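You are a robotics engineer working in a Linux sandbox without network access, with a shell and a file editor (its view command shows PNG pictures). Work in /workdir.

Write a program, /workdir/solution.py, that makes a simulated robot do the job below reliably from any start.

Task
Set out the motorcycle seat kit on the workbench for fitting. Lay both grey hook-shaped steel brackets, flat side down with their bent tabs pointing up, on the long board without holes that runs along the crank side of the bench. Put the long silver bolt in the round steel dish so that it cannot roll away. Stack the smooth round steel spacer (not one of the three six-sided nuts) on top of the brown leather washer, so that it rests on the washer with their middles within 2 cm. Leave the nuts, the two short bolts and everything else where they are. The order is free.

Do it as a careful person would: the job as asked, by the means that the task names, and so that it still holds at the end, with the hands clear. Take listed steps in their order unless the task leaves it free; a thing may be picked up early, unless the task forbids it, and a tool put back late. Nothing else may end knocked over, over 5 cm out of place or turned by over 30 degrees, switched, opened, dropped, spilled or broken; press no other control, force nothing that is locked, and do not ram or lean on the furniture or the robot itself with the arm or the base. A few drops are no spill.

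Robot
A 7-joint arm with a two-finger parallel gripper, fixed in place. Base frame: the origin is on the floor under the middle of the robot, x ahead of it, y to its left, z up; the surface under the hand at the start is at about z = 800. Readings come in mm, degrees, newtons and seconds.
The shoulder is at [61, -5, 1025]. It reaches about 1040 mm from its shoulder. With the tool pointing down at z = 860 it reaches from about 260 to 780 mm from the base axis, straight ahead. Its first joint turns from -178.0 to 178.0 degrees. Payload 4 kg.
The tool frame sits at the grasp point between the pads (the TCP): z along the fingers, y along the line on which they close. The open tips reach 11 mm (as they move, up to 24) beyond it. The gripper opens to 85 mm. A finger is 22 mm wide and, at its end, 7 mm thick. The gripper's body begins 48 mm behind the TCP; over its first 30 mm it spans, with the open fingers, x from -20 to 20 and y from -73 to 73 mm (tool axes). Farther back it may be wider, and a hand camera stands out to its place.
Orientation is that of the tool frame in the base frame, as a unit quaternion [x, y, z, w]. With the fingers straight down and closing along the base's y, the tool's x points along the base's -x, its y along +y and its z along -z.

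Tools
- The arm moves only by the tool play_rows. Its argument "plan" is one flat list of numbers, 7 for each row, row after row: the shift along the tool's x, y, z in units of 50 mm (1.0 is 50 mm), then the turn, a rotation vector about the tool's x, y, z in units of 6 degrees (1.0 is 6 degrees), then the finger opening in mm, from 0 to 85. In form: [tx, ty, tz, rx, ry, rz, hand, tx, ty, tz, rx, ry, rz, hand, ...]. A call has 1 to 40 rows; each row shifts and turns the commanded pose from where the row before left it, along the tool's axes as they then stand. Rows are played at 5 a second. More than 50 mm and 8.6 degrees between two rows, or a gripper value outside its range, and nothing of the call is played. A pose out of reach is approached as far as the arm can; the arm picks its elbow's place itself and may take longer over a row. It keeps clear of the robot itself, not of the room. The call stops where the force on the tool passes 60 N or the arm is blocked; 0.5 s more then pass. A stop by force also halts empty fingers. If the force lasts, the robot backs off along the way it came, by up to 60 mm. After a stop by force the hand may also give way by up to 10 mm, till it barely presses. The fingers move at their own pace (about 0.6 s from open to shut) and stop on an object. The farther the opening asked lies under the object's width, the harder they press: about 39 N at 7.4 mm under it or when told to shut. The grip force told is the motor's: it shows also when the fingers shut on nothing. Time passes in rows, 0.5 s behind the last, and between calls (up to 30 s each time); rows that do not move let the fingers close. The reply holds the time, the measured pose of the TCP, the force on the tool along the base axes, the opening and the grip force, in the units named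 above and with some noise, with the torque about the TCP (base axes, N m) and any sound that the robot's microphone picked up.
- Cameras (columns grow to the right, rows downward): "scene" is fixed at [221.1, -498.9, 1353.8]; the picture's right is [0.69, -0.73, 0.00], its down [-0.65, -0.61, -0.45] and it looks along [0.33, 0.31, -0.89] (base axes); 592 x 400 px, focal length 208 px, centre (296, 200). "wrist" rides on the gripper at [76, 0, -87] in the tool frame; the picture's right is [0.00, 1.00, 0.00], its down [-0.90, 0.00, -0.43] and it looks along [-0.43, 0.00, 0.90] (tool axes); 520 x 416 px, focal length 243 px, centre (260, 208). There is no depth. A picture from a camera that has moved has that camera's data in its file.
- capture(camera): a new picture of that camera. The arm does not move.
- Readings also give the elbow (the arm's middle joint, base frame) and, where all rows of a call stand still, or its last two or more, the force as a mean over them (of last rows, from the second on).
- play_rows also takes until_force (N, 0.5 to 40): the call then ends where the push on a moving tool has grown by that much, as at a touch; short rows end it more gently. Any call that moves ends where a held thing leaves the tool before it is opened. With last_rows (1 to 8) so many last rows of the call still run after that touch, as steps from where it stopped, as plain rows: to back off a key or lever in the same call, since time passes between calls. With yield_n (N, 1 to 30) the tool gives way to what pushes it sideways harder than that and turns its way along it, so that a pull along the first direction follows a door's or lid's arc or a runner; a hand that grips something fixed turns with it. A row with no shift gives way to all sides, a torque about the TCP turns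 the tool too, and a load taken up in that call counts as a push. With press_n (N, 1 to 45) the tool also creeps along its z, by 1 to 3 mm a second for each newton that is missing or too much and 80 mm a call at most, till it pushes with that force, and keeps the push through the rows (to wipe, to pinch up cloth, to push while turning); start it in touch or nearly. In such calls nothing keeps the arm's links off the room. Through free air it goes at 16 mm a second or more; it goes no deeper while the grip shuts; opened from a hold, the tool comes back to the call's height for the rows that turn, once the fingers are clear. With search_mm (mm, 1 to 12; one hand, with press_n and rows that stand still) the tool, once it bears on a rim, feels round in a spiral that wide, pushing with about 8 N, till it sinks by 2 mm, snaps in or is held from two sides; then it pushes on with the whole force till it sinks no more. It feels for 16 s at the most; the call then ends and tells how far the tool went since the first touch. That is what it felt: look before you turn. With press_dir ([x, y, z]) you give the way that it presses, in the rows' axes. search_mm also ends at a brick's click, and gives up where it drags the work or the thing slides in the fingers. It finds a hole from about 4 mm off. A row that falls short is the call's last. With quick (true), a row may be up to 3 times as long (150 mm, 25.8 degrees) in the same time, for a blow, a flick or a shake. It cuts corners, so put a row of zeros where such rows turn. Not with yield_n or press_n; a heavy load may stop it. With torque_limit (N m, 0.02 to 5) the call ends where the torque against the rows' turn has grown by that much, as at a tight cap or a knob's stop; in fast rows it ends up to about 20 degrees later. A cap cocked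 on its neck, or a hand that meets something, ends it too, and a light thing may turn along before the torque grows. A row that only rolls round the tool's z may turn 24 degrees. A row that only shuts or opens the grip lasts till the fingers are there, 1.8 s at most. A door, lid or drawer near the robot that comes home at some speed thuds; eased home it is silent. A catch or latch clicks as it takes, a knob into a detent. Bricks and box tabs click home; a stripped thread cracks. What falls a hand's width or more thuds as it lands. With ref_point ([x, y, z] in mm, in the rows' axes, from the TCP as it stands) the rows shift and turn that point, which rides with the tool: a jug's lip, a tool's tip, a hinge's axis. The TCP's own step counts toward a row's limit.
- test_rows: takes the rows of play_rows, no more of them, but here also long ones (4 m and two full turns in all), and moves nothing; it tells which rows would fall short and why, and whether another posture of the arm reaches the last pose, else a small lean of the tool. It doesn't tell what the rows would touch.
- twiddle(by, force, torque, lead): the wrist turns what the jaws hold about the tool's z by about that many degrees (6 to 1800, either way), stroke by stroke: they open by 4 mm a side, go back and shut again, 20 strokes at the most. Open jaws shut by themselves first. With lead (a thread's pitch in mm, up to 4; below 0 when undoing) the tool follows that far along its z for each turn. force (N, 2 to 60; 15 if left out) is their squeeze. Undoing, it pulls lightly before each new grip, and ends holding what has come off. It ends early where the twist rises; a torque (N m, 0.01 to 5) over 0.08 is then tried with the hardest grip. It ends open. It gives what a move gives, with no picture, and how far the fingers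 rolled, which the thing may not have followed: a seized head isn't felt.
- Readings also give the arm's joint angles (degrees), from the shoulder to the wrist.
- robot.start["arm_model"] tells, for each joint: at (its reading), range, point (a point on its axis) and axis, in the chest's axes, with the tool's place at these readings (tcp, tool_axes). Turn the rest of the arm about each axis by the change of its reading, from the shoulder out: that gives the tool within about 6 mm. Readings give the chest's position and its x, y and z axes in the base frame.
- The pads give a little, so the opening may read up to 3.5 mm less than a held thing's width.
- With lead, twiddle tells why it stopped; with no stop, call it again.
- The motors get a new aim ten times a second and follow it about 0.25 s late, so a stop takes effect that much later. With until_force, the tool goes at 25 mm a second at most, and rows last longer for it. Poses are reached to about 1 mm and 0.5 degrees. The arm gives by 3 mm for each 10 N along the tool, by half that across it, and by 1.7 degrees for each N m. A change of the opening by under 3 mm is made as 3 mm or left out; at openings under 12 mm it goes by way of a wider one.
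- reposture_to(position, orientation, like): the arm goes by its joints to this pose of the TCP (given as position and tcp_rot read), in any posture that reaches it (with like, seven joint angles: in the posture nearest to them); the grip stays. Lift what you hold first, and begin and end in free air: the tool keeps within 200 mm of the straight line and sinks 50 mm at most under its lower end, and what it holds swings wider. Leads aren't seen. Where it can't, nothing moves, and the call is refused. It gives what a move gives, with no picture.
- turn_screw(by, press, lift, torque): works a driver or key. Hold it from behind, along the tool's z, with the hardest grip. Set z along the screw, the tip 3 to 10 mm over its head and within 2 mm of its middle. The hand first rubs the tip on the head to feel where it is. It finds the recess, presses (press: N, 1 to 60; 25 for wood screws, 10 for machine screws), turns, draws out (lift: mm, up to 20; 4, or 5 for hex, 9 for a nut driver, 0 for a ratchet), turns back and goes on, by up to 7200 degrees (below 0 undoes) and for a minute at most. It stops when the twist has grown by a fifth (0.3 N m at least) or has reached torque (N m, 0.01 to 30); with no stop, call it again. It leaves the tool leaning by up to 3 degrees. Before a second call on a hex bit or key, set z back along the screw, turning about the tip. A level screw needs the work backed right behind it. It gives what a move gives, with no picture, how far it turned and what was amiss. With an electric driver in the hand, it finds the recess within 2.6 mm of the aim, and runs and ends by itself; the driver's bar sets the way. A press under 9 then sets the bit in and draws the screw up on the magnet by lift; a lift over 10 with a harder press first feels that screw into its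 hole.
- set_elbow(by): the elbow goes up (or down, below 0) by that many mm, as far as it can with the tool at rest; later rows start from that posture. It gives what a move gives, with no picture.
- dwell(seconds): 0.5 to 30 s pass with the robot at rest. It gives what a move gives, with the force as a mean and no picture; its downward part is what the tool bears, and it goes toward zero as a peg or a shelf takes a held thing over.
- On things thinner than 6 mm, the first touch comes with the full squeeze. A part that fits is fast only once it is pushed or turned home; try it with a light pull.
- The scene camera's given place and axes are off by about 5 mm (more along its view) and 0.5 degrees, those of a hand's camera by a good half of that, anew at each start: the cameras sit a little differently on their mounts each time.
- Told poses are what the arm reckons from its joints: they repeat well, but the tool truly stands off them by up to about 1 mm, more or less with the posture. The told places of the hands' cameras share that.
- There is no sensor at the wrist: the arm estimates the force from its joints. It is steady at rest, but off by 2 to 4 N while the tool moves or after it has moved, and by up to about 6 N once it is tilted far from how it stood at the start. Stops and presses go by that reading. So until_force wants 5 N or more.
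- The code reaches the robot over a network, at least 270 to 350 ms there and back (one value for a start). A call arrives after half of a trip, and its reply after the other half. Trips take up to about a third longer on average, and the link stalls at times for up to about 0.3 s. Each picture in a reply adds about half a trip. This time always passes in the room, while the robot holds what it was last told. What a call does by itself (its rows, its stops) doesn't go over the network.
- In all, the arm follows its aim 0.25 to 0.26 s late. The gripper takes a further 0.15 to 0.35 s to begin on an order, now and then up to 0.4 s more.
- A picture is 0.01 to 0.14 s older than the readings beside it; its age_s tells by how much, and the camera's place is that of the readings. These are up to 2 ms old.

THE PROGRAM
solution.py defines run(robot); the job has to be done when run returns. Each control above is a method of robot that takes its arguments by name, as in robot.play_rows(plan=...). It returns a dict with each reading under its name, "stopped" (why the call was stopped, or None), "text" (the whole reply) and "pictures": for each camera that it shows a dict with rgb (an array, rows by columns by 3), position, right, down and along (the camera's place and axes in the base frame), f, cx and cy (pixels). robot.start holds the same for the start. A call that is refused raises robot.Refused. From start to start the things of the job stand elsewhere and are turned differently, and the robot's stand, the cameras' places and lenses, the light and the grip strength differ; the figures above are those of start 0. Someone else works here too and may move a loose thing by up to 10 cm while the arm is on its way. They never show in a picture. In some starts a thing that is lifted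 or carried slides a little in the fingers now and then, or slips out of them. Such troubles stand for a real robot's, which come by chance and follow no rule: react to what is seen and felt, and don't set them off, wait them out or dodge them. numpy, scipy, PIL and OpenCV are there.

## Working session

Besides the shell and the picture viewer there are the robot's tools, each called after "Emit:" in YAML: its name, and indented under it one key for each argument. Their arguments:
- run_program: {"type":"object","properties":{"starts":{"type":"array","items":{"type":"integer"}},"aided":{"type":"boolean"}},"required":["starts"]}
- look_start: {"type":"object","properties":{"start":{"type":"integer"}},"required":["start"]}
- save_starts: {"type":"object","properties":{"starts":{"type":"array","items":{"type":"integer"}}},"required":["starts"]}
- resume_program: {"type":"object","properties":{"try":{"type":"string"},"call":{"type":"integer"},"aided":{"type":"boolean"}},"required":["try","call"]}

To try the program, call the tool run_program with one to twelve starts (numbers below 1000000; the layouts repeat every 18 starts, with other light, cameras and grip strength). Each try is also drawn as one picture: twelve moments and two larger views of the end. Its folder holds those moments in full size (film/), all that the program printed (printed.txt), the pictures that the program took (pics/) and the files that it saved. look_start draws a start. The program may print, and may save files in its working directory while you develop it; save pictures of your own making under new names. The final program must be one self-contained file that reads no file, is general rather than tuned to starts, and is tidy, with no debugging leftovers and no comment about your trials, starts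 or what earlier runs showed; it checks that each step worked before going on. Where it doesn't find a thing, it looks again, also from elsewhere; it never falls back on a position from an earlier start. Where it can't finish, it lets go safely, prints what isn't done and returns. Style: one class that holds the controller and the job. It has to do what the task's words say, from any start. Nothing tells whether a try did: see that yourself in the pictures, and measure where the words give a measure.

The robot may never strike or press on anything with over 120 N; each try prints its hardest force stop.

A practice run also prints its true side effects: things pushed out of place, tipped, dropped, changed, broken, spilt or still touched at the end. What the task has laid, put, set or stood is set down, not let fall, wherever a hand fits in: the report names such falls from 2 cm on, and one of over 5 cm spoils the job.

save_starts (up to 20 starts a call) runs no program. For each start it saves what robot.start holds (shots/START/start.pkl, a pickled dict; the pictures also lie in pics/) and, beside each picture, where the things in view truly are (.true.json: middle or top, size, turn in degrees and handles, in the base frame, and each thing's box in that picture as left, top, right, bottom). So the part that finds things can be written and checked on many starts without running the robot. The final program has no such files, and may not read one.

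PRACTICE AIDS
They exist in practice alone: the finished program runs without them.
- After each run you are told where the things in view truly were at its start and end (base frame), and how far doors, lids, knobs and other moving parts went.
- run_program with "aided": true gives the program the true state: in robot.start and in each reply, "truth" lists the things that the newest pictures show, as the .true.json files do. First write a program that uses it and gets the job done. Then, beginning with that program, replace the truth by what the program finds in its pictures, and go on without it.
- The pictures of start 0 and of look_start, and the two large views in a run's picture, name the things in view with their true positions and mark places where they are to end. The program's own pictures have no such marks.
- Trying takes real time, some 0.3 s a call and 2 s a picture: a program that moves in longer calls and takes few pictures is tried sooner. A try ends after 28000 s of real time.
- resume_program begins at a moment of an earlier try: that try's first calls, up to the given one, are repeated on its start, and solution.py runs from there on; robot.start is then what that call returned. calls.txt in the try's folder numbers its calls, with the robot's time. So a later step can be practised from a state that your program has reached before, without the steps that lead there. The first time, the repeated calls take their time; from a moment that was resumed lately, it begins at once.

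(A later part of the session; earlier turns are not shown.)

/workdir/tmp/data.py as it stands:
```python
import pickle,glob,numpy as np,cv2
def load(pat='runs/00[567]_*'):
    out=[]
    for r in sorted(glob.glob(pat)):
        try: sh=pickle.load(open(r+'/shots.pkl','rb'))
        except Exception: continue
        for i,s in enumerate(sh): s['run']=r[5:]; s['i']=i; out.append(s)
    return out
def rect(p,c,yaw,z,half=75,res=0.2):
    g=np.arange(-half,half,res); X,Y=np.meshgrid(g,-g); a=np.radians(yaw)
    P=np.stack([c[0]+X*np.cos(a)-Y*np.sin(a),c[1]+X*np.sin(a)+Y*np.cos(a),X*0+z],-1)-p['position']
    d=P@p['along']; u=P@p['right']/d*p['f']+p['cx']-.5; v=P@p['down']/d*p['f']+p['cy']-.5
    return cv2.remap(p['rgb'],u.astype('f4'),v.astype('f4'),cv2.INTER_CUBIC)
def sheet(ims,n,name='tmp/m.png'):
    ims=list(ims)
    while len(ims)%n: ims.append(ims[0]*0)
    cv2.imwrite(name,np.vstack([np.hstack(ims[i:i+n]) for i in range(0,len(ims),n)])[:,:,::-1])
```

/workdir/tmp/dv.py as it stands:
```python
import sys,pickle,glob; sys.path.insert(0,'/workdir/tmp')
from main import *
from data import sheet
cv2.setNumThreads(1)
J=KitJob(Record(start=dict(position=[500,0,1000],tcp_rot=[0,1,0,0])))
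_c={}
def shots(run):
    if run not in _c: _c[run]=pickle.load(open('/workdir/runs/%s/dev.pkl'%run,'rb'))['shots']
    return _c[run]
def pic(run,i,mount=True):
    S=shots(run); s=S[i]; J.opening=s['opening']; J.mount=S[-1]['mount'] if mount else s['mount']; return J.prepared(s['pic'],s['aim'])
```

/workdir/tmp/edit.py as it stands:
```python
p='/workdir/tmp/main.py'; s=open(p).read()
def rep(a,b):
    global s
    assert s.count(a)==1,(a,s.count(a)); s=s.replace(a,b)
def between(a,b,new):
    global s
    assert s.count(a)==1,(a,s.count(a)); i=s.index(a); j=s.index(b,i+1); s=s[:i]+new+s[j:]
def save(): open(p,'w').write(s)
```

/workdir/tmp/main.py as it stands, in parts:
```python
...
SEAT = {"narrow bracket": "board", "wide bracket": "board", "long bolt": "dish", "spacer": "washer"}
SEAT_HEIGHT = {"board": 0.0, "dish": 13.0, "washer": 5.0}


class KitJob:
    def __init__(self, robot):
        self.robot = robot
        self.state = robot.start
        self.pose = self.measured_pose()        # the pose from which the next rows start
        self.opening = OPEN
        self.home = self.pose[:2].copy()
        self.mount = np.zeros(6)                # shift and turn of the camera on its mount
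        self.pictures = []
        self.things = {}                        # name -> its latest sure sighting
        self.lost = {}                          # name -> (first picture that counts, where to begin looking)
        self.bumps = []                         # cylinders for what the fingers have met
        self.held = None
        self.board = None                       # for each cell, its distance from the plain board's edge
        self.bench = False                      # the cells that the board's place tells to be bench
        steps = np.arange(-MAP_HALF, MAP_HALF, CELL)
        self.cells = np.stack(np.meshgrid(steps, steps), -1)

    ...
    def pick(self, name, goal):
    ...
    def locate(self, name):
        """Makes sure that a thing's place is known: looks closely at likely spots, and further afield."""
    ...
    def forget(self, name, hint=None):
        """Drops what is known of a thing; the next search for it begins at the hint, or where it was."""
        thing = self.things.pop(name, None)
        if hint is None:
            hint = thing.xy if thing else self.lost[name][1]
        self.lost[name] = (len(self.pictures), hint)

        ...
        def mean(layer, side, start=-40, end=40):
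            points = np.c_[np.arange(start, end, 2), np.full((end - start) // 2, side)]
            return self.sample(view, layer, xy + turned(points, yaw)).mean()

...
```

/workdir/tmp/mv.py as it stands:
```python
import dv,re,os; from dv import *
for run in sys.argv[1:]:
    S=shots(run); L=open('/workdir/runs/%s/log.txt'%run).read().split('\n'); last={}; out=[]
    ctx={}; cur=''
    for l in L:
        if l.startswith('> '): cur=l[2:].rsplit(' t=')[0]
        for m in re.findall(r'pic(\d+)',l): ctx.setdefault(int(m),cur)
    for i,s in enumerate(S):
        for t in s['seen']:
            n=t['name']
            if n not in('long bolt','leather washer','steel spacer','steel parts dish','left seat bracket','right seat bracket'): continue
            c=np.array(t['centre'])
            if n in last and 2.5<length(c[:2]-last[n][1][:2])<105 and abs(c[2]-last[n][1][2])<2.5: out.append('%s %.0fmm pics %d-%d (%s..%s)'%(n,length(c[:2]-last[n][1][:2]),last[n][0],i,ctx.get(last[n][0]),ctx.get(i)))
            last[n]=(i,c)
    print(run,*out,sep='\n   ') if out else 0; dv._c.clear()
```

Emit:
run_program:
  starts: [74,75,76,77,78,79,80,81,82,83,84,85]
  aided: true

```text
start 74: the program ran to its end; ended at 215 s after 106 calls; force stops 0; side effects: none; picture: runs/028_start74/film.png
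truly, at the start (base frame, mm): right seat bracket middle [490.0, -469.0, 816.0], turned -180.0 degrees; bench front strip top [897.0, -60.0, 800.0], turned 180.0 degrees; left seat bracket middle [637.0, -431.0, 816.0], turned 180.0 degrees; long bolt middle [637.0, -484.0, 806.0], turned -78.0 degrees; steel parts dish middle [354.0, -630.0, 821.0], turned 95.0 degrees; leather washer middle [605.0, -601.0, 803.0], turned -133.0 degrees; right vice crank middle [318.0, -3.0, 739.0], turned to 0.0 degrees (shut -144.0, open 4680.0)
truly, at the end (base frame, mm): right seat bracket middle [467.0, -88.0, 816.0], turned -162.0 degrees; left seat bracket middle [636.0, -93.0, 816.0], turned -75.0 degrees; long bolt middle [354.0, -631.0, 819.0], turned -155.0 degrees; steel parts dish middle [354.0, -630.0, 821.0], turned 95.0 degrees; steel spacer middle [603.0, -600.0, 810.0], turned 83.0 degrees; leather washer middle [602.0, -599.0, 803.0], turned -128.0 degrees; lock nut middle [634.0, -536.0, 805.0], turned -158.0 degrees; zip bag middle [634.0, -533.0, 801.0], its own corners [[688.0, -396.0, 801.0], [537.0, -422.0, 801.0], [580.0, -666.0, 802.0], [731.0, -640.0, 801.0]], 100% lying open; lock nut middle [653.0, -534.0, 805.0], turned -140.0 degrees; short bolt middle [668.0, -568.0, 806.0], turned -149.0 degrees; lock nut middle [678.0, -530.0, 805.0], turned -170.0 degrees; short bolt middle [688.0, -565.0, 806.0], turned -148.0 degrees; bench dog middle [549.0, -761.0, 796.0], turned -179.0 degrees; bench dog middle [727.0, -759.0, 796.0], turned 178.0 degrees; vice jaw middle [633.0, -326.0, 789.0], slid to 0.0 (shut -2.0, open 65.0); bench dog middle [338.0, -759.0, 796.0], turned -177.0 degrees
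truly, parts that move: right vice crank turns from -144 (shut) to 4680 (open) degrees: 0 at the start, 0 to 0 on the way, 0 at the end; vice jaw slides from -2 (shut) to 65 (open) mm: 0 at the start, 0 to 0 on the way, 0 at the end
The kit is set out.
pics 25 cpu 28

start 75: the program ran to its end; ended at 250 s after 112 calls; force stops 0; side effects: none; picture: runs/028_start75/film.png
truly, at the start (base frame, mm): right seat bracket middle [694.0, -163.0, 816.0], turned -137.0 degrees; bench front strip top [310.0, 347.0, 800.0], turned -90.0 degrees; left seat bracket middle [681.0, 87.0, 816.0], turned -90.0 degrees; long bolt middle [734.0, 87.0, 806.0], turned 12.0 degrees; steel parts dish middle [862.0, -114.0, 821.0], turned 4.0 degrees; leather washer middle [860.0, 80.0, 803.0], turned 116.0 degrees; vice jaw middle [576.0, 83.0, 789.0], slid to 0.0 (shut -2.0, open 65.0)
truly, at the end (base frame, mm): right seat bracket middle [340.0, -156.0, 816.0], turned 180.0 degrees; bench front strip top [310.0, 347.0, 800.0], turned -90.0 degrees; left seat bracket middle [340.0, 89.0, 816.0], turned -49.0 degrees; long bolt middle [865.0, -114.0, 819.0], turned 82.0 degrees; steel parts dish middle [862.0, -114.0, 821.0], turned 4.0 degrees; steel spacer middle [853.0, 79.0, 810.0], turned 119.0 degrees; leather washer middle [860.0, 80.0, 803.0], turned 116.0 degrees; lock nut middle [789.0, 88.0, 805.0], turned -70.0 degrees; lock nut middle [788.0, 108.0, 805.0], turned -52.0 degrees; zip bag middle [786.0, 88.0, 800.0], its own corners [[650.0, 144.0, 801.0], [673.0, -7.0, 801.0], [918.0, 31.0, 801.0], [895.0, 182.0, 801.0]], 100% lying open; short bolt middle [823.0, 121.0, 806.0], turned -59.0 degrees; lock nut middle [784.0, 132.0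, 805.0], turned -82.0 degrees; short bolt middle [819.0, 141.0, 806.0], turned -60.0 degrees; bench dog middle [1011.0, -1.0, 796.0], turned -89.0 degrees; bench dog middle [1009.0, 177.0, 796.0], turned -92.0 degrees; vice jaw middle [576.0, 83.0, 789.0], slid to 0.0 (shut -2.0, open 65.0)
truly, parts that move: vice jaw slides from -2 (shut) to 65 (open) mm: 0 at the start, 0 to 0 on the way, 0 at the end; left vice crank turns from -144 (shut) to 4680 (open) degrees: 0 at the start, 0 to 0 on the way, 0 at the end; right vice crank turns from -144 (shut) to 4680 (open) degrees: 0 at the start, 0 to 0 on the way, 0 at the end
The kit is set out.
pics 28 cpu 40

start 76: the program ran to its end; ended at 246 s after 110 calls; force stops 0; side effects: none; picture: runs/028_start76/film.png
truly, at the start (base frame, mm): right seat bracket middle [705.0, -48.0, 816.0], turned -9.0 degrees; bench front strip top [310.0, 346.0, 800.0], turned -90.0 degrees; left seat bracket middle [681.0, 87.0, 816.0], turned -90.0 degrees; long bolt middle [734.0, 86.0, 806.0], turned 12.0 degrees; steel parts dish middle [877.0, -157.0, 821.0], turned 105.0 degrees; steel spacer middle [711.0, -214.0, 805.0], turned 124.0 degrees; leather washer middle [899.0, 71.0, 803.0], turned 178.0 degrees; right vice crank middle [253.0, -232.0, 739.0], turned to 0.0 degrees (shut -144.0, open 4680.0)
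truly, at the end (base frame, mm): right seat bracket middle [340.0, -72.0, 816.0], turned 16.0 degrees; bench front strip top [310.0, 346.0, 800.0], turned -90.0 degrees; left seat bracket middle [338.0, 89.0, 816.0], turned -50.0 degrees; long bolt middle [879.0, -158.0, 819.0], turned 79.0 degrees; steel parts dish middle [877.0, -157.0, 821.0], turned 105.0 degrees; steel spacer middle [899.0, 71.0, 810.0], turned 124.0 degrees; leather washer middle [899.0, 71.0, 803.0], turned 178.0 degrees; short bolt middle [822.0, 121.0, 806.0], turned -59.0 degrees; lock nut middle [789.0, 88.0, 805.0], turned -70.0 degrees; lock nut middle [788.0, 108.0, 805.0], turned -52.0 degrees; short bolt middle [819.0, 141.0, 806.0], turned -60.0 degrees; zip bag middle [786.0, 88.0, 800.0], its own corners [[650.0, 144.0, 801.0], [674.0, -7.0, 801.0], [918.0, 31.0, 801.0], [895.0, 182.0, 801.0]], 100% lying open; lock nut middle [785.0, 132.0, 805.0], turned -82.0 degrees; bench dog middle [1011.0, -1.0, 796.0], turned -89.0 degrees; bench dog middle [1009.0, 177.0, 796.0], turned -92.0 degrees; vice jaw middle [576.0, 83.0, 789.0], slid to 0.0 (shut -2.0, open 65.0)
truly, parts that move: right vice crank turns from -144 (shut) to 4680 (open) degrees: 0 at the start, 0 to 0 on the way, 0 at the end; vice jaw slides from -2 (shut) to 65 (open) mm: 0 at the start, 0 to 0 on the way, 0 at the end; left vice crank turns from -144 (shut) to 4680 (open) degrees: 0 at the start, 0 to 0 on the way, 0 at the end
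The kit is set out.
pics 27 cpu 35

start 77: the program ran to its end; ended at 260 s after 130 calls; force stops 0; side effects: none; picture: runs/028_start77/film.png
truly, at the start (base frame, mm): right seat bracket middle [400.0, -483.0, 816.0], turned -88.0 degrees; bench front strip top [897.0, -60.0, 800.0], turned 180.0 degrees; left seat bracket middle [637.0, -431.0, 816.0], turned 180.0 degrees; long bolt middle [637.0, -484.0, 806.0], turned -78.0 degrees; steel parts dish middle [400.0, -640.0, 821.0], turned 180.0 degrees; steel spacer middle [505.0, -528.0, 805.0], turned -94.0 degrees; leather washer middle [582.0, -575.0, 803.0], turned -59.0 degrees; right vice crank middle [318.0, -3.0, 739.0], turned to 0.0 degrees (shut -144.0, open 4680.0); vice jaw middle [633.0, -326.0, 789.0], slid to 0.0 (shut -2.0, open 65.0)
truly, at the end (base frame, mm): right seat bracket middle [410.0, -93.0, 816.0], turned 15.0 degrees; bench front strip top [897.0, -60.0, 800.0], turned 180.0 degrees; left seat bracket middle [640.0, -91.0, 816.0], turned -76.0 degrees; long bolt middle [347.0, -658.0, 819.0], turned 26.0 degrees; steel parts dish middle [347.0, -657.0, 821.0], turned 180.0 degrees; steel spacer middle [581.0, -575.0, 811.0], turned -83.0 degrees; leather washer middle [582.0, -575.0, 803.0], turned -60.0 degrees; lock nut middle [640.0, -552.0, 805.0], turned -169.0 degrees; zip bag middle [638.0, -536.0, 801.0], its own corners [[694.0, -400.0, 801.0], [543.0, -424.0, 807.0], [581.0, -668.0, 804.0], [732.0, -645.0, 801.0]], 100% lying open; lock nut middle [658.0, -538.0, 805.0], turned -142.0 degrees; short bolt middle [671.0, -573.0, 806.0], turned -149.0 degrees; lock nut middle [682.0, -535.0, 805.0], turned -172.0 degrees; short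 bolt middle [691.0, -569.0, 806.0], turned -150.0 degrees; bench dog middle [549.0, -761.0, 796.0], turned -179.0 degrees; vice jaw middle [633.0, -326.0, 789.0], slid to 0.0 (shut -2.0, open 65.0); bench dog middle [727.0, -759.0, 796.0], turned 178.0 degrees
truly, parts that move: right vice crank turns from -144 (shut) to 4680 (open) degrees: 0 at the start, 0 to 0 on the way, 0 at the end; vice jaw slides from -2 (shut) to 65 (open) mm: 0 at the start, 0 to 0 on the way, 0 at the end
The kit is set out.
pics 31 cpu 31

start 78: the program ran to its end; ended at 289 s after 148 calls; force stops 0; side effects: none; picture: runs/028_start78/film.png
truly, at the start (base frame, mm): right seat bracket middle [47.0, -348.0, 816.0], turned 137.0 degrees; bench front strip top [733.0, -464.0, 800.0], turned 135.0 degrees; left seat bracket middle [287.0, -543.0, 816.0], turned 135.0 degrees; long bolt middle [250.0, -580.0, 806.0], turned -123.0 degrees; steel parts dish middle [1.0, -503.0, 821.0], turned 133.0 degrees; steel spacer middle [105.0, -564.0, 805.0], turned 94.0 degrees; leather washer middle [170.0, -728.0, 803.0], turned 75.0 degrees; bench dog middle [-156.0, -564.0, 796.0], turned 138.0 degrees; bench dog middle [-9.0, -715.0, 796.0], turned 136.0 degrees; lock nut middle [211.0, -620.0, 805.0], turned 155.0 degrees; zip bag middle [213.0, -618.0, 800.0], its own corners [[349.0, -562.0, 801.0], [226.0, -471.0, 801.0], [80.0, -671.0, 801.0], [203.0, -762.0, 801.0]], 100% lying open; short bolt middle [211.0, -667.0, 806.0], turned 166.0 degrees; short bolt middle [228.0, -679.0, 806.0], turned 165.0 degrees
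truly, at the end (base frame, mm): right seat bracket middle [349.0, -107.0, 816.0], turned -171.0 degrees; bench front strip top [733.0, -464.0, 800.0], turned 135.0 degrees; left seat bracket middle [530.0, -300.0, 816.0], turned 78.0 degrees; long bolt middle [65.0, -472.0, 819.0], turned -179.0 degrees; steel parts dish middle [64.0, -475.0, 821.0], turned 133.0 degrees; steel spacer middle [169.0, -729.0, 810.0], turned 93.0 degrees; leather washer middle [170.0, -729.0, 803.0], turned 74.0 degrees; short bolt middle [211.0, -667.0, 806.0], turned 166.0 degrees; short bolt middle [228.0, -679.0, 806.0], turned 165.0 degrees; lock nut middle [211.0, -620.0, 805.0], turned 155.0 degrees; lock nut middle [226.0, -633.0, 805.0], turned 173.0 degrees; zip bag middle [213.0, -618.0, 800.0], its own corners [[349.0, -562.0, 801.0], [226.0, -471.0, 801.0], [80.0, -671.0, 801.0], [203.0, -762.0, 801.0]], 100% lying open; lock nut middle [246.0, -648.0, 805.0], turned 143.0 degrees; bench dog middle [119.0, -839.0, 796.0], turned 133.0 degrees; bench dog middle [-9.0, -715.0, 796.0], turned 136.0 degrees; vice jaw middle [359.0, -466.0, 789.0], slid to 0.0 (shut -2.0, open 65.0)
truly, parts that move: vice jaw slides from -2 (shut) to 65 (open) mm: 0 at the start, 0 to 0 on the way, 0 at the end; right vice crank turns from -144 (shut) to 4680 (open) degrees: 0 at the start, 0 to 0 on the way, 0 at the end; left vice crank turns from -144 (shut) to 4680 (open) degrees: 0 at the start, 0 to 0 on the way, 0 at the end
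The kit is set out.
pics 34 cpu 38

start 79: the program ran to its end; ended at 244 s after 108 calls; force stops 0; side effects: none; picture: runs/028_start79/film.png
truly, at the start (base frame, mm): right seat bracket middle [425.0, -440.0, 816.0], turned 100.0 degrees; bench front strip top [896.0, -60.0, 800.0], turned 180.0 degrees; left seat bracket middle [637.0, -432.0, 816.0], turned 180.0 degrees; long bolt middle [636.0, -484.0, 806.0], turned -78.0 degrees; steel parts dish middle [400.0, -640.0, 821.0], turned 180.0 degrees; steel spacer middle [358.0, -542.0, 805.0], turned -50.0 degrees; leather washer middle [669.0, -503.0, 803.0], turned 180.0 degrees; vice jaw middle [633.0, -326.0, 789.0], slid to -0.0 (shut -2.0, open 65.0); right vice crank middle [318.0, -3.0, 739.0], turned to -0.0 degrees (shut -144.0, open 4680.0)
truly, at the end (base frame, mm): right seat bracket middle [418.0, -88.0, 816.0], turned -163.0 degrees; bench front strip top [896.0, -60.0, 800.0], turned 180.0 degrees; left seat bracket middle [642.0, -91.0, 816.0], turned -76.0 degrees; long bolt middle [399.0, -640.0, 819.0], turned -152.0 degrees; steel parts dish middle [400.0, -640.0, 821.0], turned 180.0 degrees; steel spacer middle [671.0, -500.0, 810.0], turned -30.0 degrees; leather washer middle [670.0, -502.0, 803.0], turned -180.0 degrees; lock nut middle [638.0, -539.0, 805.0], turned -160.0 degrees; zip bag middle [638.0, -537.0, 800.0], its own corners [[694.0, -400.0, 801.0], [543.0, -424.0, 801.0], [581.0, -669.0, 801.0], [732.0, -645.0, 801.0]], 100% lying open; lock nut middle [658.0, -538.0, 805.0], turned -142.0 degrees; lock nut middle [682.0, -535.0, 805.0], turned -172.0 degrees; short bolt middle [671.0, -573.0, 806.0], turned -149.0 degrees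; short bolt middle [691.0, -569.0, 806.0], turned -150.0 degrees; vice jaw middle [633.0, -326.0, 789.0], slid to 0.0 (shut -2.0, open 65.0); bench dog middle [549.0, -762.0, 796.0], turned -179.0 degrees; bench dog middle [727.0, -759.0, 796.0], turned 178.0 degrees
truly, parts that move: vice jaw slides from -2 (shut) to 65 (open) mm: -0 at the start, -0 to -0 on the way, 0 at the end; right vice crank turns from -144 (shut) to 4680 (open) degrees: -0 at the start, -0 to -0 on the way, 0 at the end; left vice crank turns from -144 (shut) to 4680 (open) degrees: -0 at the start, -0 to -0 on the way, 0 at the end
The kit is set out.
pics 26 cpu 31

start 80: the program ran to its end; ended at 251 s after 110 calls; force stops 0; side effects: none; picture: runs/028_start80/film.png
truly, at the start (base frame, mm): right seat bracket middle [739.0, -171.0, 816.0], turned 170.0 degrees; bench front strip top [310.0, 346.0, 800.0], turned -90.0 degrees; left seat bracket middle [681.0, 87.0, 816.0], turned -90.0 degrees; long bolt middle [734.0, 86.0, 806.0], turned 12.0 degrees; steel parts dish middle [890.0, -150.0, 821.0], turned -90.0 degrees; steel spacer middle [673.0, -254.0, 805.0], turned -175.0 degrees; leather washer middle [841.0, 67.0, 803.0], turned 118.0 degrees; left vice crank middle [253.0, 399.0, 739.0], turned to 0.0 degrees (shut -144.0, open 4680.0); vice jaw middle [576.0, 83.0, 789.0], slid to 0.0 (shut -2.0, open 65.0); thirteen millimetre socket middle [600.0, 525.0, 814.0], turned -90.0 degrees
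truly, at the end (base frame, mm): right seat bracket middle [331.0, -166.0, 816.0], turned 178.0 degrees; bench front strip top [310.0, 346.0, 800.0], turned -90.0 degrees; left seat bracket middle [340.0, 88.0, 816.0], turned -49.0 degrees; long bolt middle [891.0, -150.0, 819.0], turned 81.0 degrees; steel parts dish middle [890.0, -150.0, 821.0], turned -90.0 degrees; steel spacer middle [841.0, 67.0, 810.0], turned 161.0 degrees; leather washer middle [841.0, 67.0, 803.0], turned 118.0 degrees; lock nut middle [789.0, 88.0, 805.0], turned -70.0 degrees; zip bag middle [786.0, 88.0, 800.0], its own corners [[650.0, 144.0, 801.0], [674.0, -7.0, 801.0], [918.0, 31.0, 801.0], [895.0, 182.0, 801.0]], 100% lying open; lock nut middle [788.0, 108.0, 805.0], turned -52.0 degrees; lock nut middle [785.0, 132.0, 805.0], turned -82.0 degrees; short bolt middle [822.0, 121.0, 806.0], turned -59.0 degrees; short bolt middle [819.0, 141.0, 806.0], turned -60.0 degrees; vice jaw middle [576.0, 83.0, 789.0], slid to 0.0 (shut -2.0, open 65.0); bench dog middle [1011.0, -1.0, 796.0], turned -89.0 degrees; bench dog middle [1009.0, 177.0, 796.0], turned -92.0 degrees
truly, parts that move: left vice crank turns from -144 (shut) to 4680 (open) degrees: 0 at the start, 0 to 0 on the way, 0 at the end; vice jaw slides from -2 (shut) to 65 (open) mm: 0 at the start, 0 to 0 on the way, 0 at the end; right vice crank turns from -144 (shut) to 4680 (open) degrees: 0 at the start, 0 to 0 on the way, 0 at the end
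The kit is set out.
pics 27 cpu 36

start 81: the program ran to its end; ended at 250 s after 112 calls; force stops 0; side effects: none; picture: runs/028_start81/film.png
truly, at the start (base frame, mm): right seat bracket middle [728.0, -104.0, 816.0], turned 69.0 degrees; bench front strip top [310.0, 346.0, 800.0], turned -90.0 degrees; left seat bracket middle [681.0, 87.0, 816.0], turned -90.0 degrees; long bolt middle [734.0, 86.0, 806.0], turned 12.0 degrees; steel parts dish middle [891.0, -126.0, 821.0], turned 6.0 degrees; steel spacer middle [828.0, -256.0, 805.0], turned 121.0 degrees; leather washer middle [887.0, 157.0, 803.0], turned 39.0 degrees; vice jaw middle [576.0, 83.0, 789.0], slid to 0.0 (shut -2.0, open 65.0); thirteen millimetre socket middle [600.0, 525.0, 814.0], turned -90.0 degrees; left vice crank middle [253.0, 399.0, 739.0], turned to 0.0 degrees (shut -144.0, open 4680.0); lock nut middle [785.0, 132.0, 805.0], turned -82.0 degrees; marker cap middle [505.0, 615.0, 810.0], turned 5.0 degrees; lock nut middle [788.0, 108.0, 805.0], turned -52.0 degrees
truly, at the end (base frame, mm): right seat bracket middle [310.0, -121.0, 816.0], turned 4.0 degrees; bench front strip top [310.0, 346.0, 800.0], turned -90.0 degrees; left seat bracket middle [320.0, 90.0, 816.0], turned -48.0 degrees; long bolt middle [892.0, -128.0, 819.0], turned -98.0 degrees; steel parts dish middle [891.0, -126.0, 821.0], turned 6.0 degrees; steel spacer middle [887.0, 156.0, 810.0], turned 156.0 degrees; leather washer middle [887.0, 157.0, 803.0], turned 40.0 degrees; short bolt middle [819.0, 141.0, 806.0], turned -60.0 degrees; short bolt middle [823.0, 121.0, 806.0], turned -59.0 degrees; lock nut middle [785.0, 132.0, 805.0], turned -82.0 degrees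; lock nut middle [788.0, 108.0, 805.0], turned -52.0 degrees; lock nut middle [789.0, 88.0, 805.0], turned -70.0 degrees; zip bag middle [786.0, 88.0, 800.0], its own corners [[650.0, 144.0, 801.0], [674.0, -7.0, 801.0], [918.0, 31.0, 801.0], [895.0, 182.0, 800.0]], 100% lying open; bench dog middle [1009.0, 177.0, 796.0], turned -92.0 degrees; bench dog middle [1011.0, -1.0, 796.0], turned -89.0 degrees; bench dog middle [1009.0, 379.0, 796.0], turned -90.0 degrees
truly, parts that move: vice jaw slides from -2 (shut) to 65 (open) mm: 0 at the start, 0 to 0 on the way, 0 at the end; left vice crank turns from -144 (shut) to 4680 (open) degrees: 0 at the start, 0 to 0 on the way, 0 at the end; right vice crank turns from -144 (shut) to 4680 (open) degrees: 0 at the start, 0 to 0 on the way, 0 at the end
The kit is set out.
pics 28 cpu 39

start 82: the program ran to its end; ended at 253 s after 112 calls; force stops 0; side effects: none; picture: runs/028_start82/film.png
truly, at the start (base frame, mm): right seat bracket middle [719.0, -10.0, 816.0], turned -90.0 degrees; bench front strip top [310.0, 396.0, 800.0], turned -90.0 degrees; left seat bracket middle [681.0, 137.0, 816.0], turned -90.0 degrees; long bolt middle [734.0, 136.0, 806.0], turned 12.0 degrees; steel parts dish middle [890.0, -100.0, 821.0], turned -90.0 degrees; steel spacer middle [776.0, -93.0, 805.0], turned -138.0 degrees; leather washer middle [873.0, 115.0, 803.0], turned 17.0 degrees; right vice crank middle [253.0, -182.0, 739.0], turned to 0.0 degrees (shut -144.0, open 4680.0); vice jaw middle [576.0, 133.0, 789.0], slid to 0.0 (shut -2.0, open 65.0)
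truly, at the end (base frame, mm): right seat bracket middle [329.0, -57.0, 816.0], turned -162.0 degrees; bench front strip top [310.0, 396.0, 800.0], turned -90.0 degrees; left seat bracket middle [341.0, 140.0, 816.0], turned -40.0 degrees; long bolt middle [887.0, -99.0, 819.0], turned -96.0 degrees; steel parts dish middle [890.0, -100.0, 821.0], turned -90.0 degrees; steel spacer middle [873.0, 115.0, 810.0], turned -116.0 degrees; leather washer middle [873.0, 115.0, 803.0], turned 17.0 degrees; lock nut middle [789.0, 138.0, 805.0], turned -70.0 degrees; short bolt middle [823.0, 171.0, 806.0], turned -59.0 degrees; lock nut middle [788.0, 158.0, 805.0], turned -52.0 degrees; zip bag middle [786.0, 138.0, 800.0], its own corners [[650.0, 194.0, 801.0], [674.0, 43.0, 801.0], [918.0, 81.0, 801.0], [895.0, 232.0, 801.0]], 100% lying open; short bolt middle [819.0, 191.0, 806.0], turned -60.0 degrees; lock nut middle [785.0, 182.0, 805.0], turned -82.0 degrees; bench dog middle [1012.0, 49.0, 796.0], turned -89.0 degrees; bench dog middle [1009.0, 227.0, 796.0], turned -92.0 degrees; vice jaw middle [576.0, 133.0, 789.0], slid to 0.0 (shut -2.0, open 65.0)
truly, parts that move: right vice crank turns from -144 (shut) to 4680 (open) degrees: 0 at the start, 0 to 0 on the way, 0 at the end; vice jaw slides from -2 (shut) to 65 (open) mm: 0 at the start, 0 to 0 on the way, 0 at the end; left vice crank turns from -144 (shut) to 4680 (open) degrees: 0 at the start, 0 to 0 on the way, 0 at the end
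The kit is set out.
pics 28 cpu 40

start 83: the program ran to its end; ended at 242 s after 108 calls; force stops 0; side effects: none; picture: runs/028_start83/film.png
truly, at the start (base frame, mm): right seat bracket middle [677.0, -2.0, 816.0], turned 87.0 degrees; bench front strip top [310.0, 396.0, 800.0], turned -90.0 degrees; left seat bracket middle [681.0, 137.0, 816.0], turned -90.0 degrees; long bolt middle [734.0, 137.0, 806.0], turned 12.0 degrees; steel parts dish middle [844.0, -100.0, 821.0], turned 77.0 degrees; steel spacer middle [702.0, -193.0, 805.0], turned -173.0 degrees; leather washer middle [753.0, 169.0, 803.0], turned -90.0 degrees; vice jaw middle [576.0, 133.0, 789.0], slid to 0.0 (shut -2.0, open 65.0); right vice crank middle [253.0, -182.0, 739.0], turned to 0.0 degrees (shut -144.0, open 4680.0); zip bag middle [786.0, 138.0, 800.0], its own corners [[650.0, 194.0, 800.0], [674.0, 43.0, 800.0], [918.0, 81.0, 801.0], [895.0, 232.0, 801.0]], 100% lying open
truly, at the end (base frame, mm): right seat bracket middle [331.0, -62.0, 816.0], turned 18.0 degrees; bench front strip top [310.0, 396.0, 800.0], turned -90.0 degrees; left seat bracket middle [328.0, 135.0, 816.0], turned -40.0 degrees; steel parts dish middle [844.0, -100.0, 821.0], turned 77.0 degrees; steel spacer middle [751.0, 169.0, 810.0], turned -137.0 degrees; leather washer middle [752.0, 169.0, 803.0], turned -91.0 degrees; lock nut middle [788.0, 158.0, 805.0], turned -52.0 degrees; lock nut middle [785.0, 182.0, 805.0], turned -82.0 degrees; lock nut middle [789.0, 138.0, 805.0], turned -70.0 degrees; zip bag middle [786.0, 138.0, 800.0], its own corners [[650.0, 194.0, 801.0], [674.0, 43.0, 801.0], [919.0, 81.0, 801.0], [895.0, 232.0, 801.0]], 100% lying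 open; short bolt middle [823.0, 171.0, 806.0], turned -59.0 degrees; short bolt middle [819.0, 191.0, 806.0], turned -60.0 degrees; vice jaw middle [576.0, 133.0, 789.0], slid to 0.0 (shut -2.0, open 65.0); bench dog middle [1009.0, 227.0, 796.0], turned -92.0 degrees; bench dog middle [1012.0, 49.0, 796.0], turned -89.0 degrees; thirteen millimetre spanner middle [750.0, 562.0, 804.0], turned -4.0 degrees
truly, parts that move: vice jaw slides from -2 (shut) to 65 (open) mm: 0 at the start, 0 to 0 on the way, 0 at the end; right vice crank turns from -144 (shut) to 4680 (open) degrees: 0 at the start, 0 to 0 on the way, 0 at the end; left vice crank turns from -144 (shut) to 4680 (open) degrees: 0 at the start, 0 to 0 on the way, 0 at the end
The kit is set out.
pics 26 cpu 35

start 84: the program ran to its end; ended at 243 s after 114 calls; force stops 0; side effects: none; picture: runs/028_start84/film.png
truly, at the start (base frame, mm): right seat bracket middle [697.0, -204.0, 816.0], turned -138.0 degrees; bench front strip top [310.0, 346.0, 800.0], turned -90.0 degrees; left seat bracket middle [681.0, 87.0, 816.0], turned -90.0 degrees; long bolt middle [734.0, 86.0, 806.0], turned 12.0 degrees; steel parts dish middle [896.0, -122.0, 821.0], turned 97.0 degrees; steel spacer middle [737.0, -80.0, 805.0], turned 135.0 degrees; thirteen millimetre socket middle [600.0, 525.0, 814.0], turned -90.0 degrees; vice jaw middle [576.0, 83.0, 789.0], slid to 0.0 (shut -2.0, open 65.0); left vice crank middle [253.0, 399.0, 739.0], turned to 0.0 degrees (shut -144.0, open 4680.0); marker cap middle [505.0, 615.0, 810.0], turned 5.0 degrees; thirteen millimetre spanner middle [750.0, 512.0, 804.0], turned -4.0 degrees; marker pen middle [500.0, 666.0, 809.0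], turned 5.0 degrees; lock nut middle [785.0, 132.0, 805.0], turned -82.0 degrees; zip bag middle [786.0, 88.0, 800.0], its own corners [[650.0, 144.0, 801.0], [674.0, -7.0, 801.0], [918.0, 31.0, 801.0], [895.0, 182.0, 801.0]], 100% lying open; short bolt middle [819.0, 141.0, 806.0], turned -60.0 degrees; wire brush middle [685.0, 635.0, 820.0], turned 1.0 degrees
truly, at the end (base frame, mm): right seat bracket middle [330.0, -176.0, 816.0], turned 176.0 degrees; bench front strip top [310.0, 346.0, 800.0], turned -90.0 degrees; left seat bracket middle [340.0, 88.0, 816.0], turned -49.0 degrees; long bolt middle [897.0, -122.0, 819.0], turned 82.0 degrees; steel parts dish middle [896.0, -122.0, 821.0], turned 97.0 degrees; steel spacer middle [774.0, 9.0, 810.0], turned 132.0 degrees; leather washer middle [774.0, 9.0, 802.0], turned 107.0 degrees; lock nut middle [789.0, 88.0, 805.0], turned -70.0 degrees; zip bag middle [786.0, 88.0, 800.0], its own corners [[650.0, 144.0, 801.0], [674.0, -7.0, 801.0], [918.0, 31.0, 801.0], [895.0, 182.0, 801.0]], 100% lying open; lock nut middle [788.0, 108.0, 805.0], turned -52.0 degrees; lock nut middle [785.0, 132.0, 805.0], turned -82.0 degrees; short bolt middle [822.0, 121.0, 806.0], turned -59.0 degrees; short bolt middle [819.0, 141.0, 806.0], turned -60.0 degrees; vice jaw middle [576.0, 83.0, 789.0], slid to 0.0 (shut -2.0, open 65.0); bench dog middle [1011.0, -1.0, 796.0], turned -89.0 degrees; bench dog middle [1009.0, 177.0, 796.0], turned -92.0 degrees
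truly, parts that move: vice jaw slides from -2 (shut) to 65 (open) mm: 0 at the start, 0 to 0 on the way, 0 at the end; left vice crank turns from -144 (shut) to 4680 (open) degrees: 0 at the start, 0 to 0 on the way, 0 at the end; right vice crank turns from -144 (shut) to 4680 (open) degrees: 0 at the start, 0 to 0 on the way, 0 at the end
The kit is set out.
pics 29 cpu 40

start 85: the program ran to its end; ended at 271 s after 126 calls; force stops 0; side effects: none; picture: runs/028_start85/film.png
truly, at the start (base frame, mm): right seat bracket middle [733.0, -131.0, 816.0], turned -74.0 degrees; bench front strip top [310.0, 346.0, 800.0], turned -90.0 degrees; left seat bracket middle [681.0, 87.0, 816.0], turned -90.0 degrees; long bolt middle [734.0, 86.0, 806.0], turned 12.0 degrees; steel parts dish middle [890.0, -150.0, 821.0], turned -90.0 degrees; thirteen millimetre socket middle [600.0, 525.0, 814.0], turned -90.0 degrees; left vice crank middle [253.0, 399.0, 739.0], turned to 0.0 degrees (shut -144.0, open 4680.0); vice jaw middle [576.0, 83.0, 789.0], slid to 0.0 (shut -2.0, open 65.0); marker cap middle [505.0, 615.0, 810.0], turned 5.0 degrees; marker pen middle [500.0, 666.0, 809.0], turned 5.0 degrees
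truly, at the end (base frame, mm): right seat bracket middle [328.0, -128.0, 816.0], turned -175.0 degrees; left seat bracket middle [337.0, 87.0, 816.0], turned -50.0 degrees; long bolt middle [892.0, -151.0, 819.0], turned 80.0 degrees; steel parts dish middle [890.0, -150.0, 821.0], turned -90.0 degrees; steel spacer middle [845.0, 47.0, 811.0], turned 108.0 degrees; leather washer middle [844.0, 48.0, 803.0], turned -76.0 degrees; lock nut middle [789.0, 88.0, 805.0], turned -70.0 degrees; zip bag middle [786.0, 88.0, 801.0], its own corners [[650.0, 144.0, 801.0], [674.0, -8.0, 801.0], [918.0, 31.0, 805.0], [895.0, 182.0, 801.0]], 100% lying open; lock nut middle [788.0, 108.0, 805.0], turned -52.0 degrees; short bolt middle [823.0, 121.0, 806.0], turned -59.0 degrees; lock nut middle [785.0, 132.0, 805.0], turned -82.0 degrees; short bolt middle [819.0, 141.0, 806.0], turned -60.0 degrees; vice jaw middle [576.0, 83.0, 789.0], slid to 0.0 (shut -2.0, open 65.0); bench dog middle [1011.0, -1.0, 796.0], turned -89.0 degrees; bench dog middle [1009.0, 177.0, 796.0], turned -92.0 degrees; bench dog middle [1009.0, -212.0, 796.0], turned -87.0 degrees
truly, parts that move: left vice crank turns from -144 (shut) to 4680 (open) degrees: 0 at the start, 0 to 0 on the way, 0 at the end; vice jaw slides from -2 (shut) to 65 (open) mm: 0 at the start, 0 to 0 on the way, 0 at the end; right vice crank turns from -144 (shut) to 4680 (open) degrees: 0 at the start, 0 to 0 on the way, 0 at the end
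The kit is set out.
pics 30 cpu 40
```

```bash
cd /workdir && python3 tmp/sum.py 028 | cut -c1-170; python3 tmp/mv.py $(ls runs | grep 028_) | cut -c1-110; python3 - <<'E'
import sys; sys.path.insert(0,'tmp')
from dv import *
for run,n in (('028_start83','long bolt'),('023_start60','right seat bracket'),('023_start73','left seat bracket')):
    print(run,shots(run)[-1]['truth'][n])
E
grep -h "off \[" runs/028_*/log.txt | grep "50 = " | sed 's/.*off //' | python3 -c "
import sys,numpy as np
a=np.array([eval(l) for l in sys.stdin]); print(len(a),a.mean(0).round(2),a.std(0).round(2),abs(a).max(0))"; grep -h "spot.* dish" runs/028_*/log.txt | sed 's/.*12 0.7//;s/.*140 0.9/W/' | tr '\n' ' '
```

```text
028_start74 pics 25 cpu 28 ming 1.41 spot 1.27 td 0.0 off [-0.1, -0.2, -0.9, 0.4, -0.0, -0.2],0.4 off [-0.6, 0.3, 0.0, 0.3, -0.1, -0.1],0.0 off [-0.3, 0.2, -0.6, 0.2, -0.
028_start75 pics 28 cpu 40 ming 1.31 spot 1.21 td 0.0 off [0.3, 0.3, -0.9, -0.1, -0.2, -0.0],-0.1 off [0.4, 0.2, 0.0, -0.2, 0.0, 0.1],0.0 off [0.1, -0.4, -1.9, -0.2, 0.2,
028_start76 pics 27 cpu 35 ming 1.20 spot 1.28 td 0.0 off [-0.2, -0.6, 0.3, -0.3, 0.0, 0.0],0.3 off [0.5, 0.9, 0.0, -0.2, 0.0, 0.0],0.0 off [0.3, -0.2, 0.6, -0.1, -0.3, 0
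028_start77 pics 31 cpu 31 ming 1.46 spot 0.94 td 0.0 off [0.3, -0.1, -0.2, -0.0, 0.0, 0.1],-0.3 off [0.8, 0.2, 0.0, -0.2, 0.1, -0.0],0.0 off [0.2, -0.9, 0.3, 0.0, 0.2, 0
028_start78 pics 34 cpu 38 ming 1.12 spot 0.95 td 0.0 off [-0.2, -0.6, -0.2, 0.3, 0.1, -0.4],-0.2 off [-1.7, 0.2, 0.0, 0.1, 0.3, -0.2],0.0 off [-0.2, -0.7, 0.1, -0.1, 0.0
028_start79 pics 26 cpu 31 ming 1.24 spot 1.12 td 0.0 off [-0.1, 0.5, 0.3, -0.2, -0.0, -0.1],0.4 off [1.6, 0.1, 0.0, -0.2, 0.0, 0.1],0.0 off [0.4, -0.3, -0.4, 0.3, 0.2, -
028_start80 pics 27 cpu 36 ming 1.45 spot 1.45 td 0.0 off [0.1, -0.8, -0.2, -0.1, -0.4, 0.2],0.7 off [0.9, -0.3, 0.0, -0.2, 0.1, 0.3],0.0 off [-0.8, 0.6, 0.3, 0.2, -0.2, 
028_start81 pics 28 cpu 39 ming 1.52 spot 1.49 td 0.0 off [0.1, 0.2, 0.2, -0.4, 0.0, 0.0],-0.0 off [0.5, 1.4, 0.0, -0.3, -0.1, 0.2],0.0 off [0.3, 0.2, 0.2, -0.0, -0.3, -0
028_start82 pics 28 cpu 40 ming 1.20 spot 1.34 td 0.0 off [-0.5, 0.3, -0.6, -0.2, -0.2, 0.2],-0.6 off [-0.1, 1.0, 0.0, -0.3, -0.2, 0.1],0.0 off [0.5, 0.4, -0.1, -0.0, 0.3
028_start83 pics 26 cpu 35 ming 1.28 spot 1.33 td 0.0 off [0.3, -0.2, -0.3, 0.2, -0.1, -0.0],-0.3 off [0.8, -1.8, 0.0, 0.2, -0.3, -0.2],0.0 off [-0.2, 0.3, -0.3, -0.1, -0
028_start84 pics 29 cpu 40 ming 1.38 spot 1.20 td 0.0 off [-0.1, 0.2, 0.2, -0.0, -0.1, -0.2],-0.0 off [-0.0, 0.0, 0.0, 0.0, -0.3, 0.1],0.0 off [-0.4, 0.2, -0.1, -0.3, -0.
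028_start85 pics 30 cpu 40 ming 1.52 spot 1.35 td 0.0 off [0.4, 0.4, -0.9, 0.1, 0.1, 0.2],0.2 off [1.3, 0.1, 0.0, 0.1, 0.2, 0.3],0.0 off [-0.3, 0.8, -0.6, -0.2, 0.2, 0.0]
028_start74
   long bolt 4mm pics 13-14 (set_out wide bracket..set_out wide bracket)
   leather washer 4mm pics 13-14 (set_out wide bracket..set_out wide bracket)
   leather washer 6mm pics 15-16 (set_out long bolt..set_out long bolt)
028_start77
   long bolt 64mm pics 15-16 (set_out long bolt..set_out long bolt)
   steel parts dish 56mm pics 18-19 (set_out long bolt..set_out long bolt)
   long bolt 55mm pics 21-22 (set_out long bolt..set_out long bolt)
028_start78
   steel parts dish 69mm pics 8-9 (locate wide bracket..locate washer)
   right seat bracket 5mm pics 17-18 (set_out wide bracket..set_out wide bracket)
   long bolt 99mm pics 24-25 (set_out long bolt..set_out long bolt)
028_start83 {'name': 'long bolt', 'centre': [844.0, -100.0, 819.0], 'size': [15.0, 13.0, 100.0], 'yaw': 83.0, 'tilt': 92, 'foot_top_z': [811.0, 827.0]}
023_start60 {'name': 'right seat bracket', 'centre': [347.0, -107.0, 816.0], 'size': [113.0, 91.0, 32.0], 'yaw': -171.0, 'tilt': 0, 'foot_top_z': [800.0, 832.0]}
023_start73 {'name': 'left seat bracket', 'centre': [639.0, -91.0, 816.0], 'size': [111.0, 83.0, 32.0], 'yaw': -76.0, 'tilt': 0, 'foot_top_z': [800.0, 832.0]}
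52 [ 0.03 -0.01 -0.18 -0.01  0.01  0.03] [0.41 0.48 0.56 0.2  0.17 0.18] [1.1 1.  1.9 0.5 0.4 0.4]
 = <[355.6, -630.7] y-1 g1.27 s0.59>   = <[862.1, -115.1] y0 g1.53 s0.59>   = <[876.8, -158.1] y4 g1.37 s0.58>   = None  W = <[346.2, -656.1] y3 g0.94 s0.54>   = <[346.5, -656.1] y3 g1.28 s0.59>   = None  W = None   = None  W = None   = None  W = <[64.5, -474.5] y0 g1.06 s0.46>   = <[64.9, -470.9] y-0 g1.18 s0.63>   = <[399.4, -639.6] y2 g1.12 s0.58>   = <[887.9, -150.5] y2 g1.45 s0.57>   = <[890.9, -127.6] y3 g1.49 s0.58>   = <[888.9, -100.4] y2 g1.34 s0.56>   = <[844.5, -100.0] y2 g1.47 s0.59>   = <[897.2, -121.2] y-0 g1.20 s0.59>   = <[889.9, -150.4] y1 g1.53 s0.58>  
```

```bash
cd /workdir && sed -n '236,282p;302,366p' tmp/main.py; python3 -m pyflakes tmp/main.py 2>&1 | head; grep -n "floor" tmp/main.py | cut -c1-130
```

```text
        if not self.find_board():
            return None
        room = np.minimum(self.board - 105, 185 - abs(length(self.cells - SHOULDER[:2]) - 460))
        for other, thing in self.things.items():
            if other != name:
                room = np.minimum(room, length(self.cells - thing.xy) - 160)
        places, room = self.cells[room > -25], room[room > -25]
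        cost = length(places - self.things[name].xy) + 20 * np.maximum(-room, 0)
        return places[cost.argmin()] if len(places) else None

    def is_in_place(self, name):
        """Takes a new look and tells whether the part lies as it should."""
        if name == "spacer":
            return self.is_stacked()
        subject = "dish" if name == "long bolt" else name
        if subject in self.things:
            self.forget(subject)
            self.locate(subject)
        elif subject in self.lost:
            self.locate(subject)
        seen = self.things.get(subject)
        if seen is None:
            return False
        if name == "long bolt":
            return self.holds_bolt(seen)
        return self.board is not None and self.board[self.cell_of(seen.xy)] >= 70

    def holds_bolt(self, dish):
        """The bolt is seen wholly inside the dish. One that leans on the rim is noted, to be taken again."""
        others = (self.look(dish.xy + roll * unit(azimuth(dish.xy) + 90), 230, roll) for roll in (40, -40))
        for picture in chain([dish.picture], others):
            bolt = self.bolt_in_dish(picture, dish.xy)
            if bolt:
                if bolt.leans:
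                    self.things["long bolt"] = bolt
                return not bolt.leans
        return False

    def is_stacked(self):
        """The spacer is seen within the washer's outline or, where that is too dim to show, at its place."""
        if "washer" not in self.things:
            return False
        likely = False
        for roll in (0, 50, -50):
            place = self.things["washer"].xy
            picture = self.look(place + roll * unit(azimuth(place) + 90), CLOSE, roll)
            washer = self.spot(picture, "washer's rim", place, 30) or self.spot(picture, "washer", place, 150, 1.3)

    def pick(self, name, goal):
        shape, thing = SHAPES[name], self.things[name]
        grip, gape = self.plan_grip(name, goal)
        arrived = grip is not None and self.travel(raised(grip, HOVER))
        self.forget(name)
        if not arrived:
            return False
        self.settle()
        seen = thing if thing.floor else self.spot(self.capture(), name, thing.xy, 12, 0.7)
        if not seen:
            return False
        twist = wrap(2 * (seen.yaw - thing.yaw)) / 2 if len(shape.yaws) > 1 else 0
        if abs(twist) > 10:
            return False
        grip = np.r_[seen.xy + turned(grip[:2] - thing.xy, twist), grip[2], grip[3] + twist, grip[4:]]

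        self.move(raised(grip, HOVER), gape)
        if self.feel_down(grip, 50) > 2:
            self.bumps += [(*tip[:2], 6, 4) for tip in self.hand_points(grip, gape)[:2]]
        else:
            self.set_fingers(0)
            if -4 < self.state["width"] - shape.width < (8 if name == "long bolt" else 4):
                self.held = Record(name=name, grip=self.pose.copy(), thing=seen)
                return True
        self.release(gape)
        return False

    def deliver(self, goal):
        """Carries the held part to its place and sets it down. If that fails, the hand ends empty too."""
        name = self.held.name
        seat = SEAT[name]
        for attempt in range(5):
            landing, _ = self.plan_landing(name, self.held.grip, self.held.thing, goal)
            if landing is None:
                break
            if seat != "board":
                back = 110 if attempt == 2 else 45 if seat == "washer" else 0
                if not self.carry(landing - np.r_[back * unit(landing[3]), 0, 0, 0, 0]):
                    break
                self.settle()
                picture = self.capture()
                seen = self.spot(picture, seat, goal, 12, 0.7) or self.spot(picture, seat, goal, 140, 0.9)
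                if not seen:
                    continue
                shift, goal = seen.xy - goal, seen.xy
                self.things[seat] = seen
                if length(shift) > 12:
                    continue
                landing[:2] += shift
            if not self.carry(landing):
                break
            if self.set_down(landing):
                self.forget(name, goal)
                return True
            if seat == "board":
                break
        if not self.is_holding():
            self.forget(name, self.pose[:2].copy())
            self.let_go()
        else:
            self.put_back()
            if seat != "board":
                self.forget(seat)
        return False
python3.13: No module named pyflakes
311:        seen = thing if thing.floor else self.spot(self.capture(), name, thing.xy, 12, 0.7)
439:            pose = np.r_[thing.xy + turned(site[:2], thing.yaw) - tip[:2], BENCH_Z + thing.floor + height + lowest,
465:                         grip[2] - thing.floor + SEAT_HEIGHT[seat], heading, grip[4:]]
757:        """The dish is smooth, so only the bolt draws a long, narrow band of fine detail on its floor or wall."""
774:                      floor=SEAT_HEIGHT["dish"], leans=on_wall.max() >= 1.7)
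805:            found.append(Record(xy=xy, yaw=yaw, floor=0, grade=score / shape.accept, shown=shown, picture=picture))
```

```bash
cd /workdir/tmp && cat > e6.py <<'E'
from edit import *
between('''        if subject in self.things:
            self.forget(subject)''','''        if name == "long bolt":
            return self.holds''','''        self.forget(subject)
        if not self.locate(subject):
            return False
        seen = self.things[subject]
''')
rep("# name -> its latest sure sighting","# name -> its latest sure sighting: xy, yaw, floor under it, picture")
rep('''    def pick(self, name, goal):
''','''    def pick(self, name, goal):
        """Grips a part and checks its width. One that lies on the bench gets a last look from just above."""
''')
rep('''                back = 110 if attempt == 2 else 45 if seat == "washer" else 0
''','''                back = 110 if attempt == 2 else STAND_OFF[seat]
''')
rep('''SEAT_HEIGHT = {"board": 0.0, "dish": 13.0, "washer": 5.0}
''','''SEAT_HEIGHT = {"board": 0.0, "dish": 13.0, "washer": 5.0}
STAND_OFF = {"dish": 0.0, "washer": 45.0}   # from where the seat gets a last look, with the part in hand
''')
save()
E
python3 e6.py; awk 'length>120' main.py; sed -n '/def forget/,/def kit_middle/p' main.py; grep -n -i "trial\|start [0-9]\|debug\|truth\|TODO\|open(" main.py; cd /workdir; cp tmp/main.py solution.py; python3 -m py_compile solution.py; wc -l solution.py; md5sum solution.py
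```

```text
    def forget(self, name, hint=None):
        """Drops what is known of a thing; the next search for it begins at the hint, or where it was."""
        thing = self.things.pop(name, None)
        if hint is None:
            hint = thing.xy if thing else self.lost[name][1]
        self.lost[name] = (len(self.pictures), hint)

    def kit_middle(self):
942 solution.py
18d64f1bbe918563e93c387aea872be9  solution.py
```

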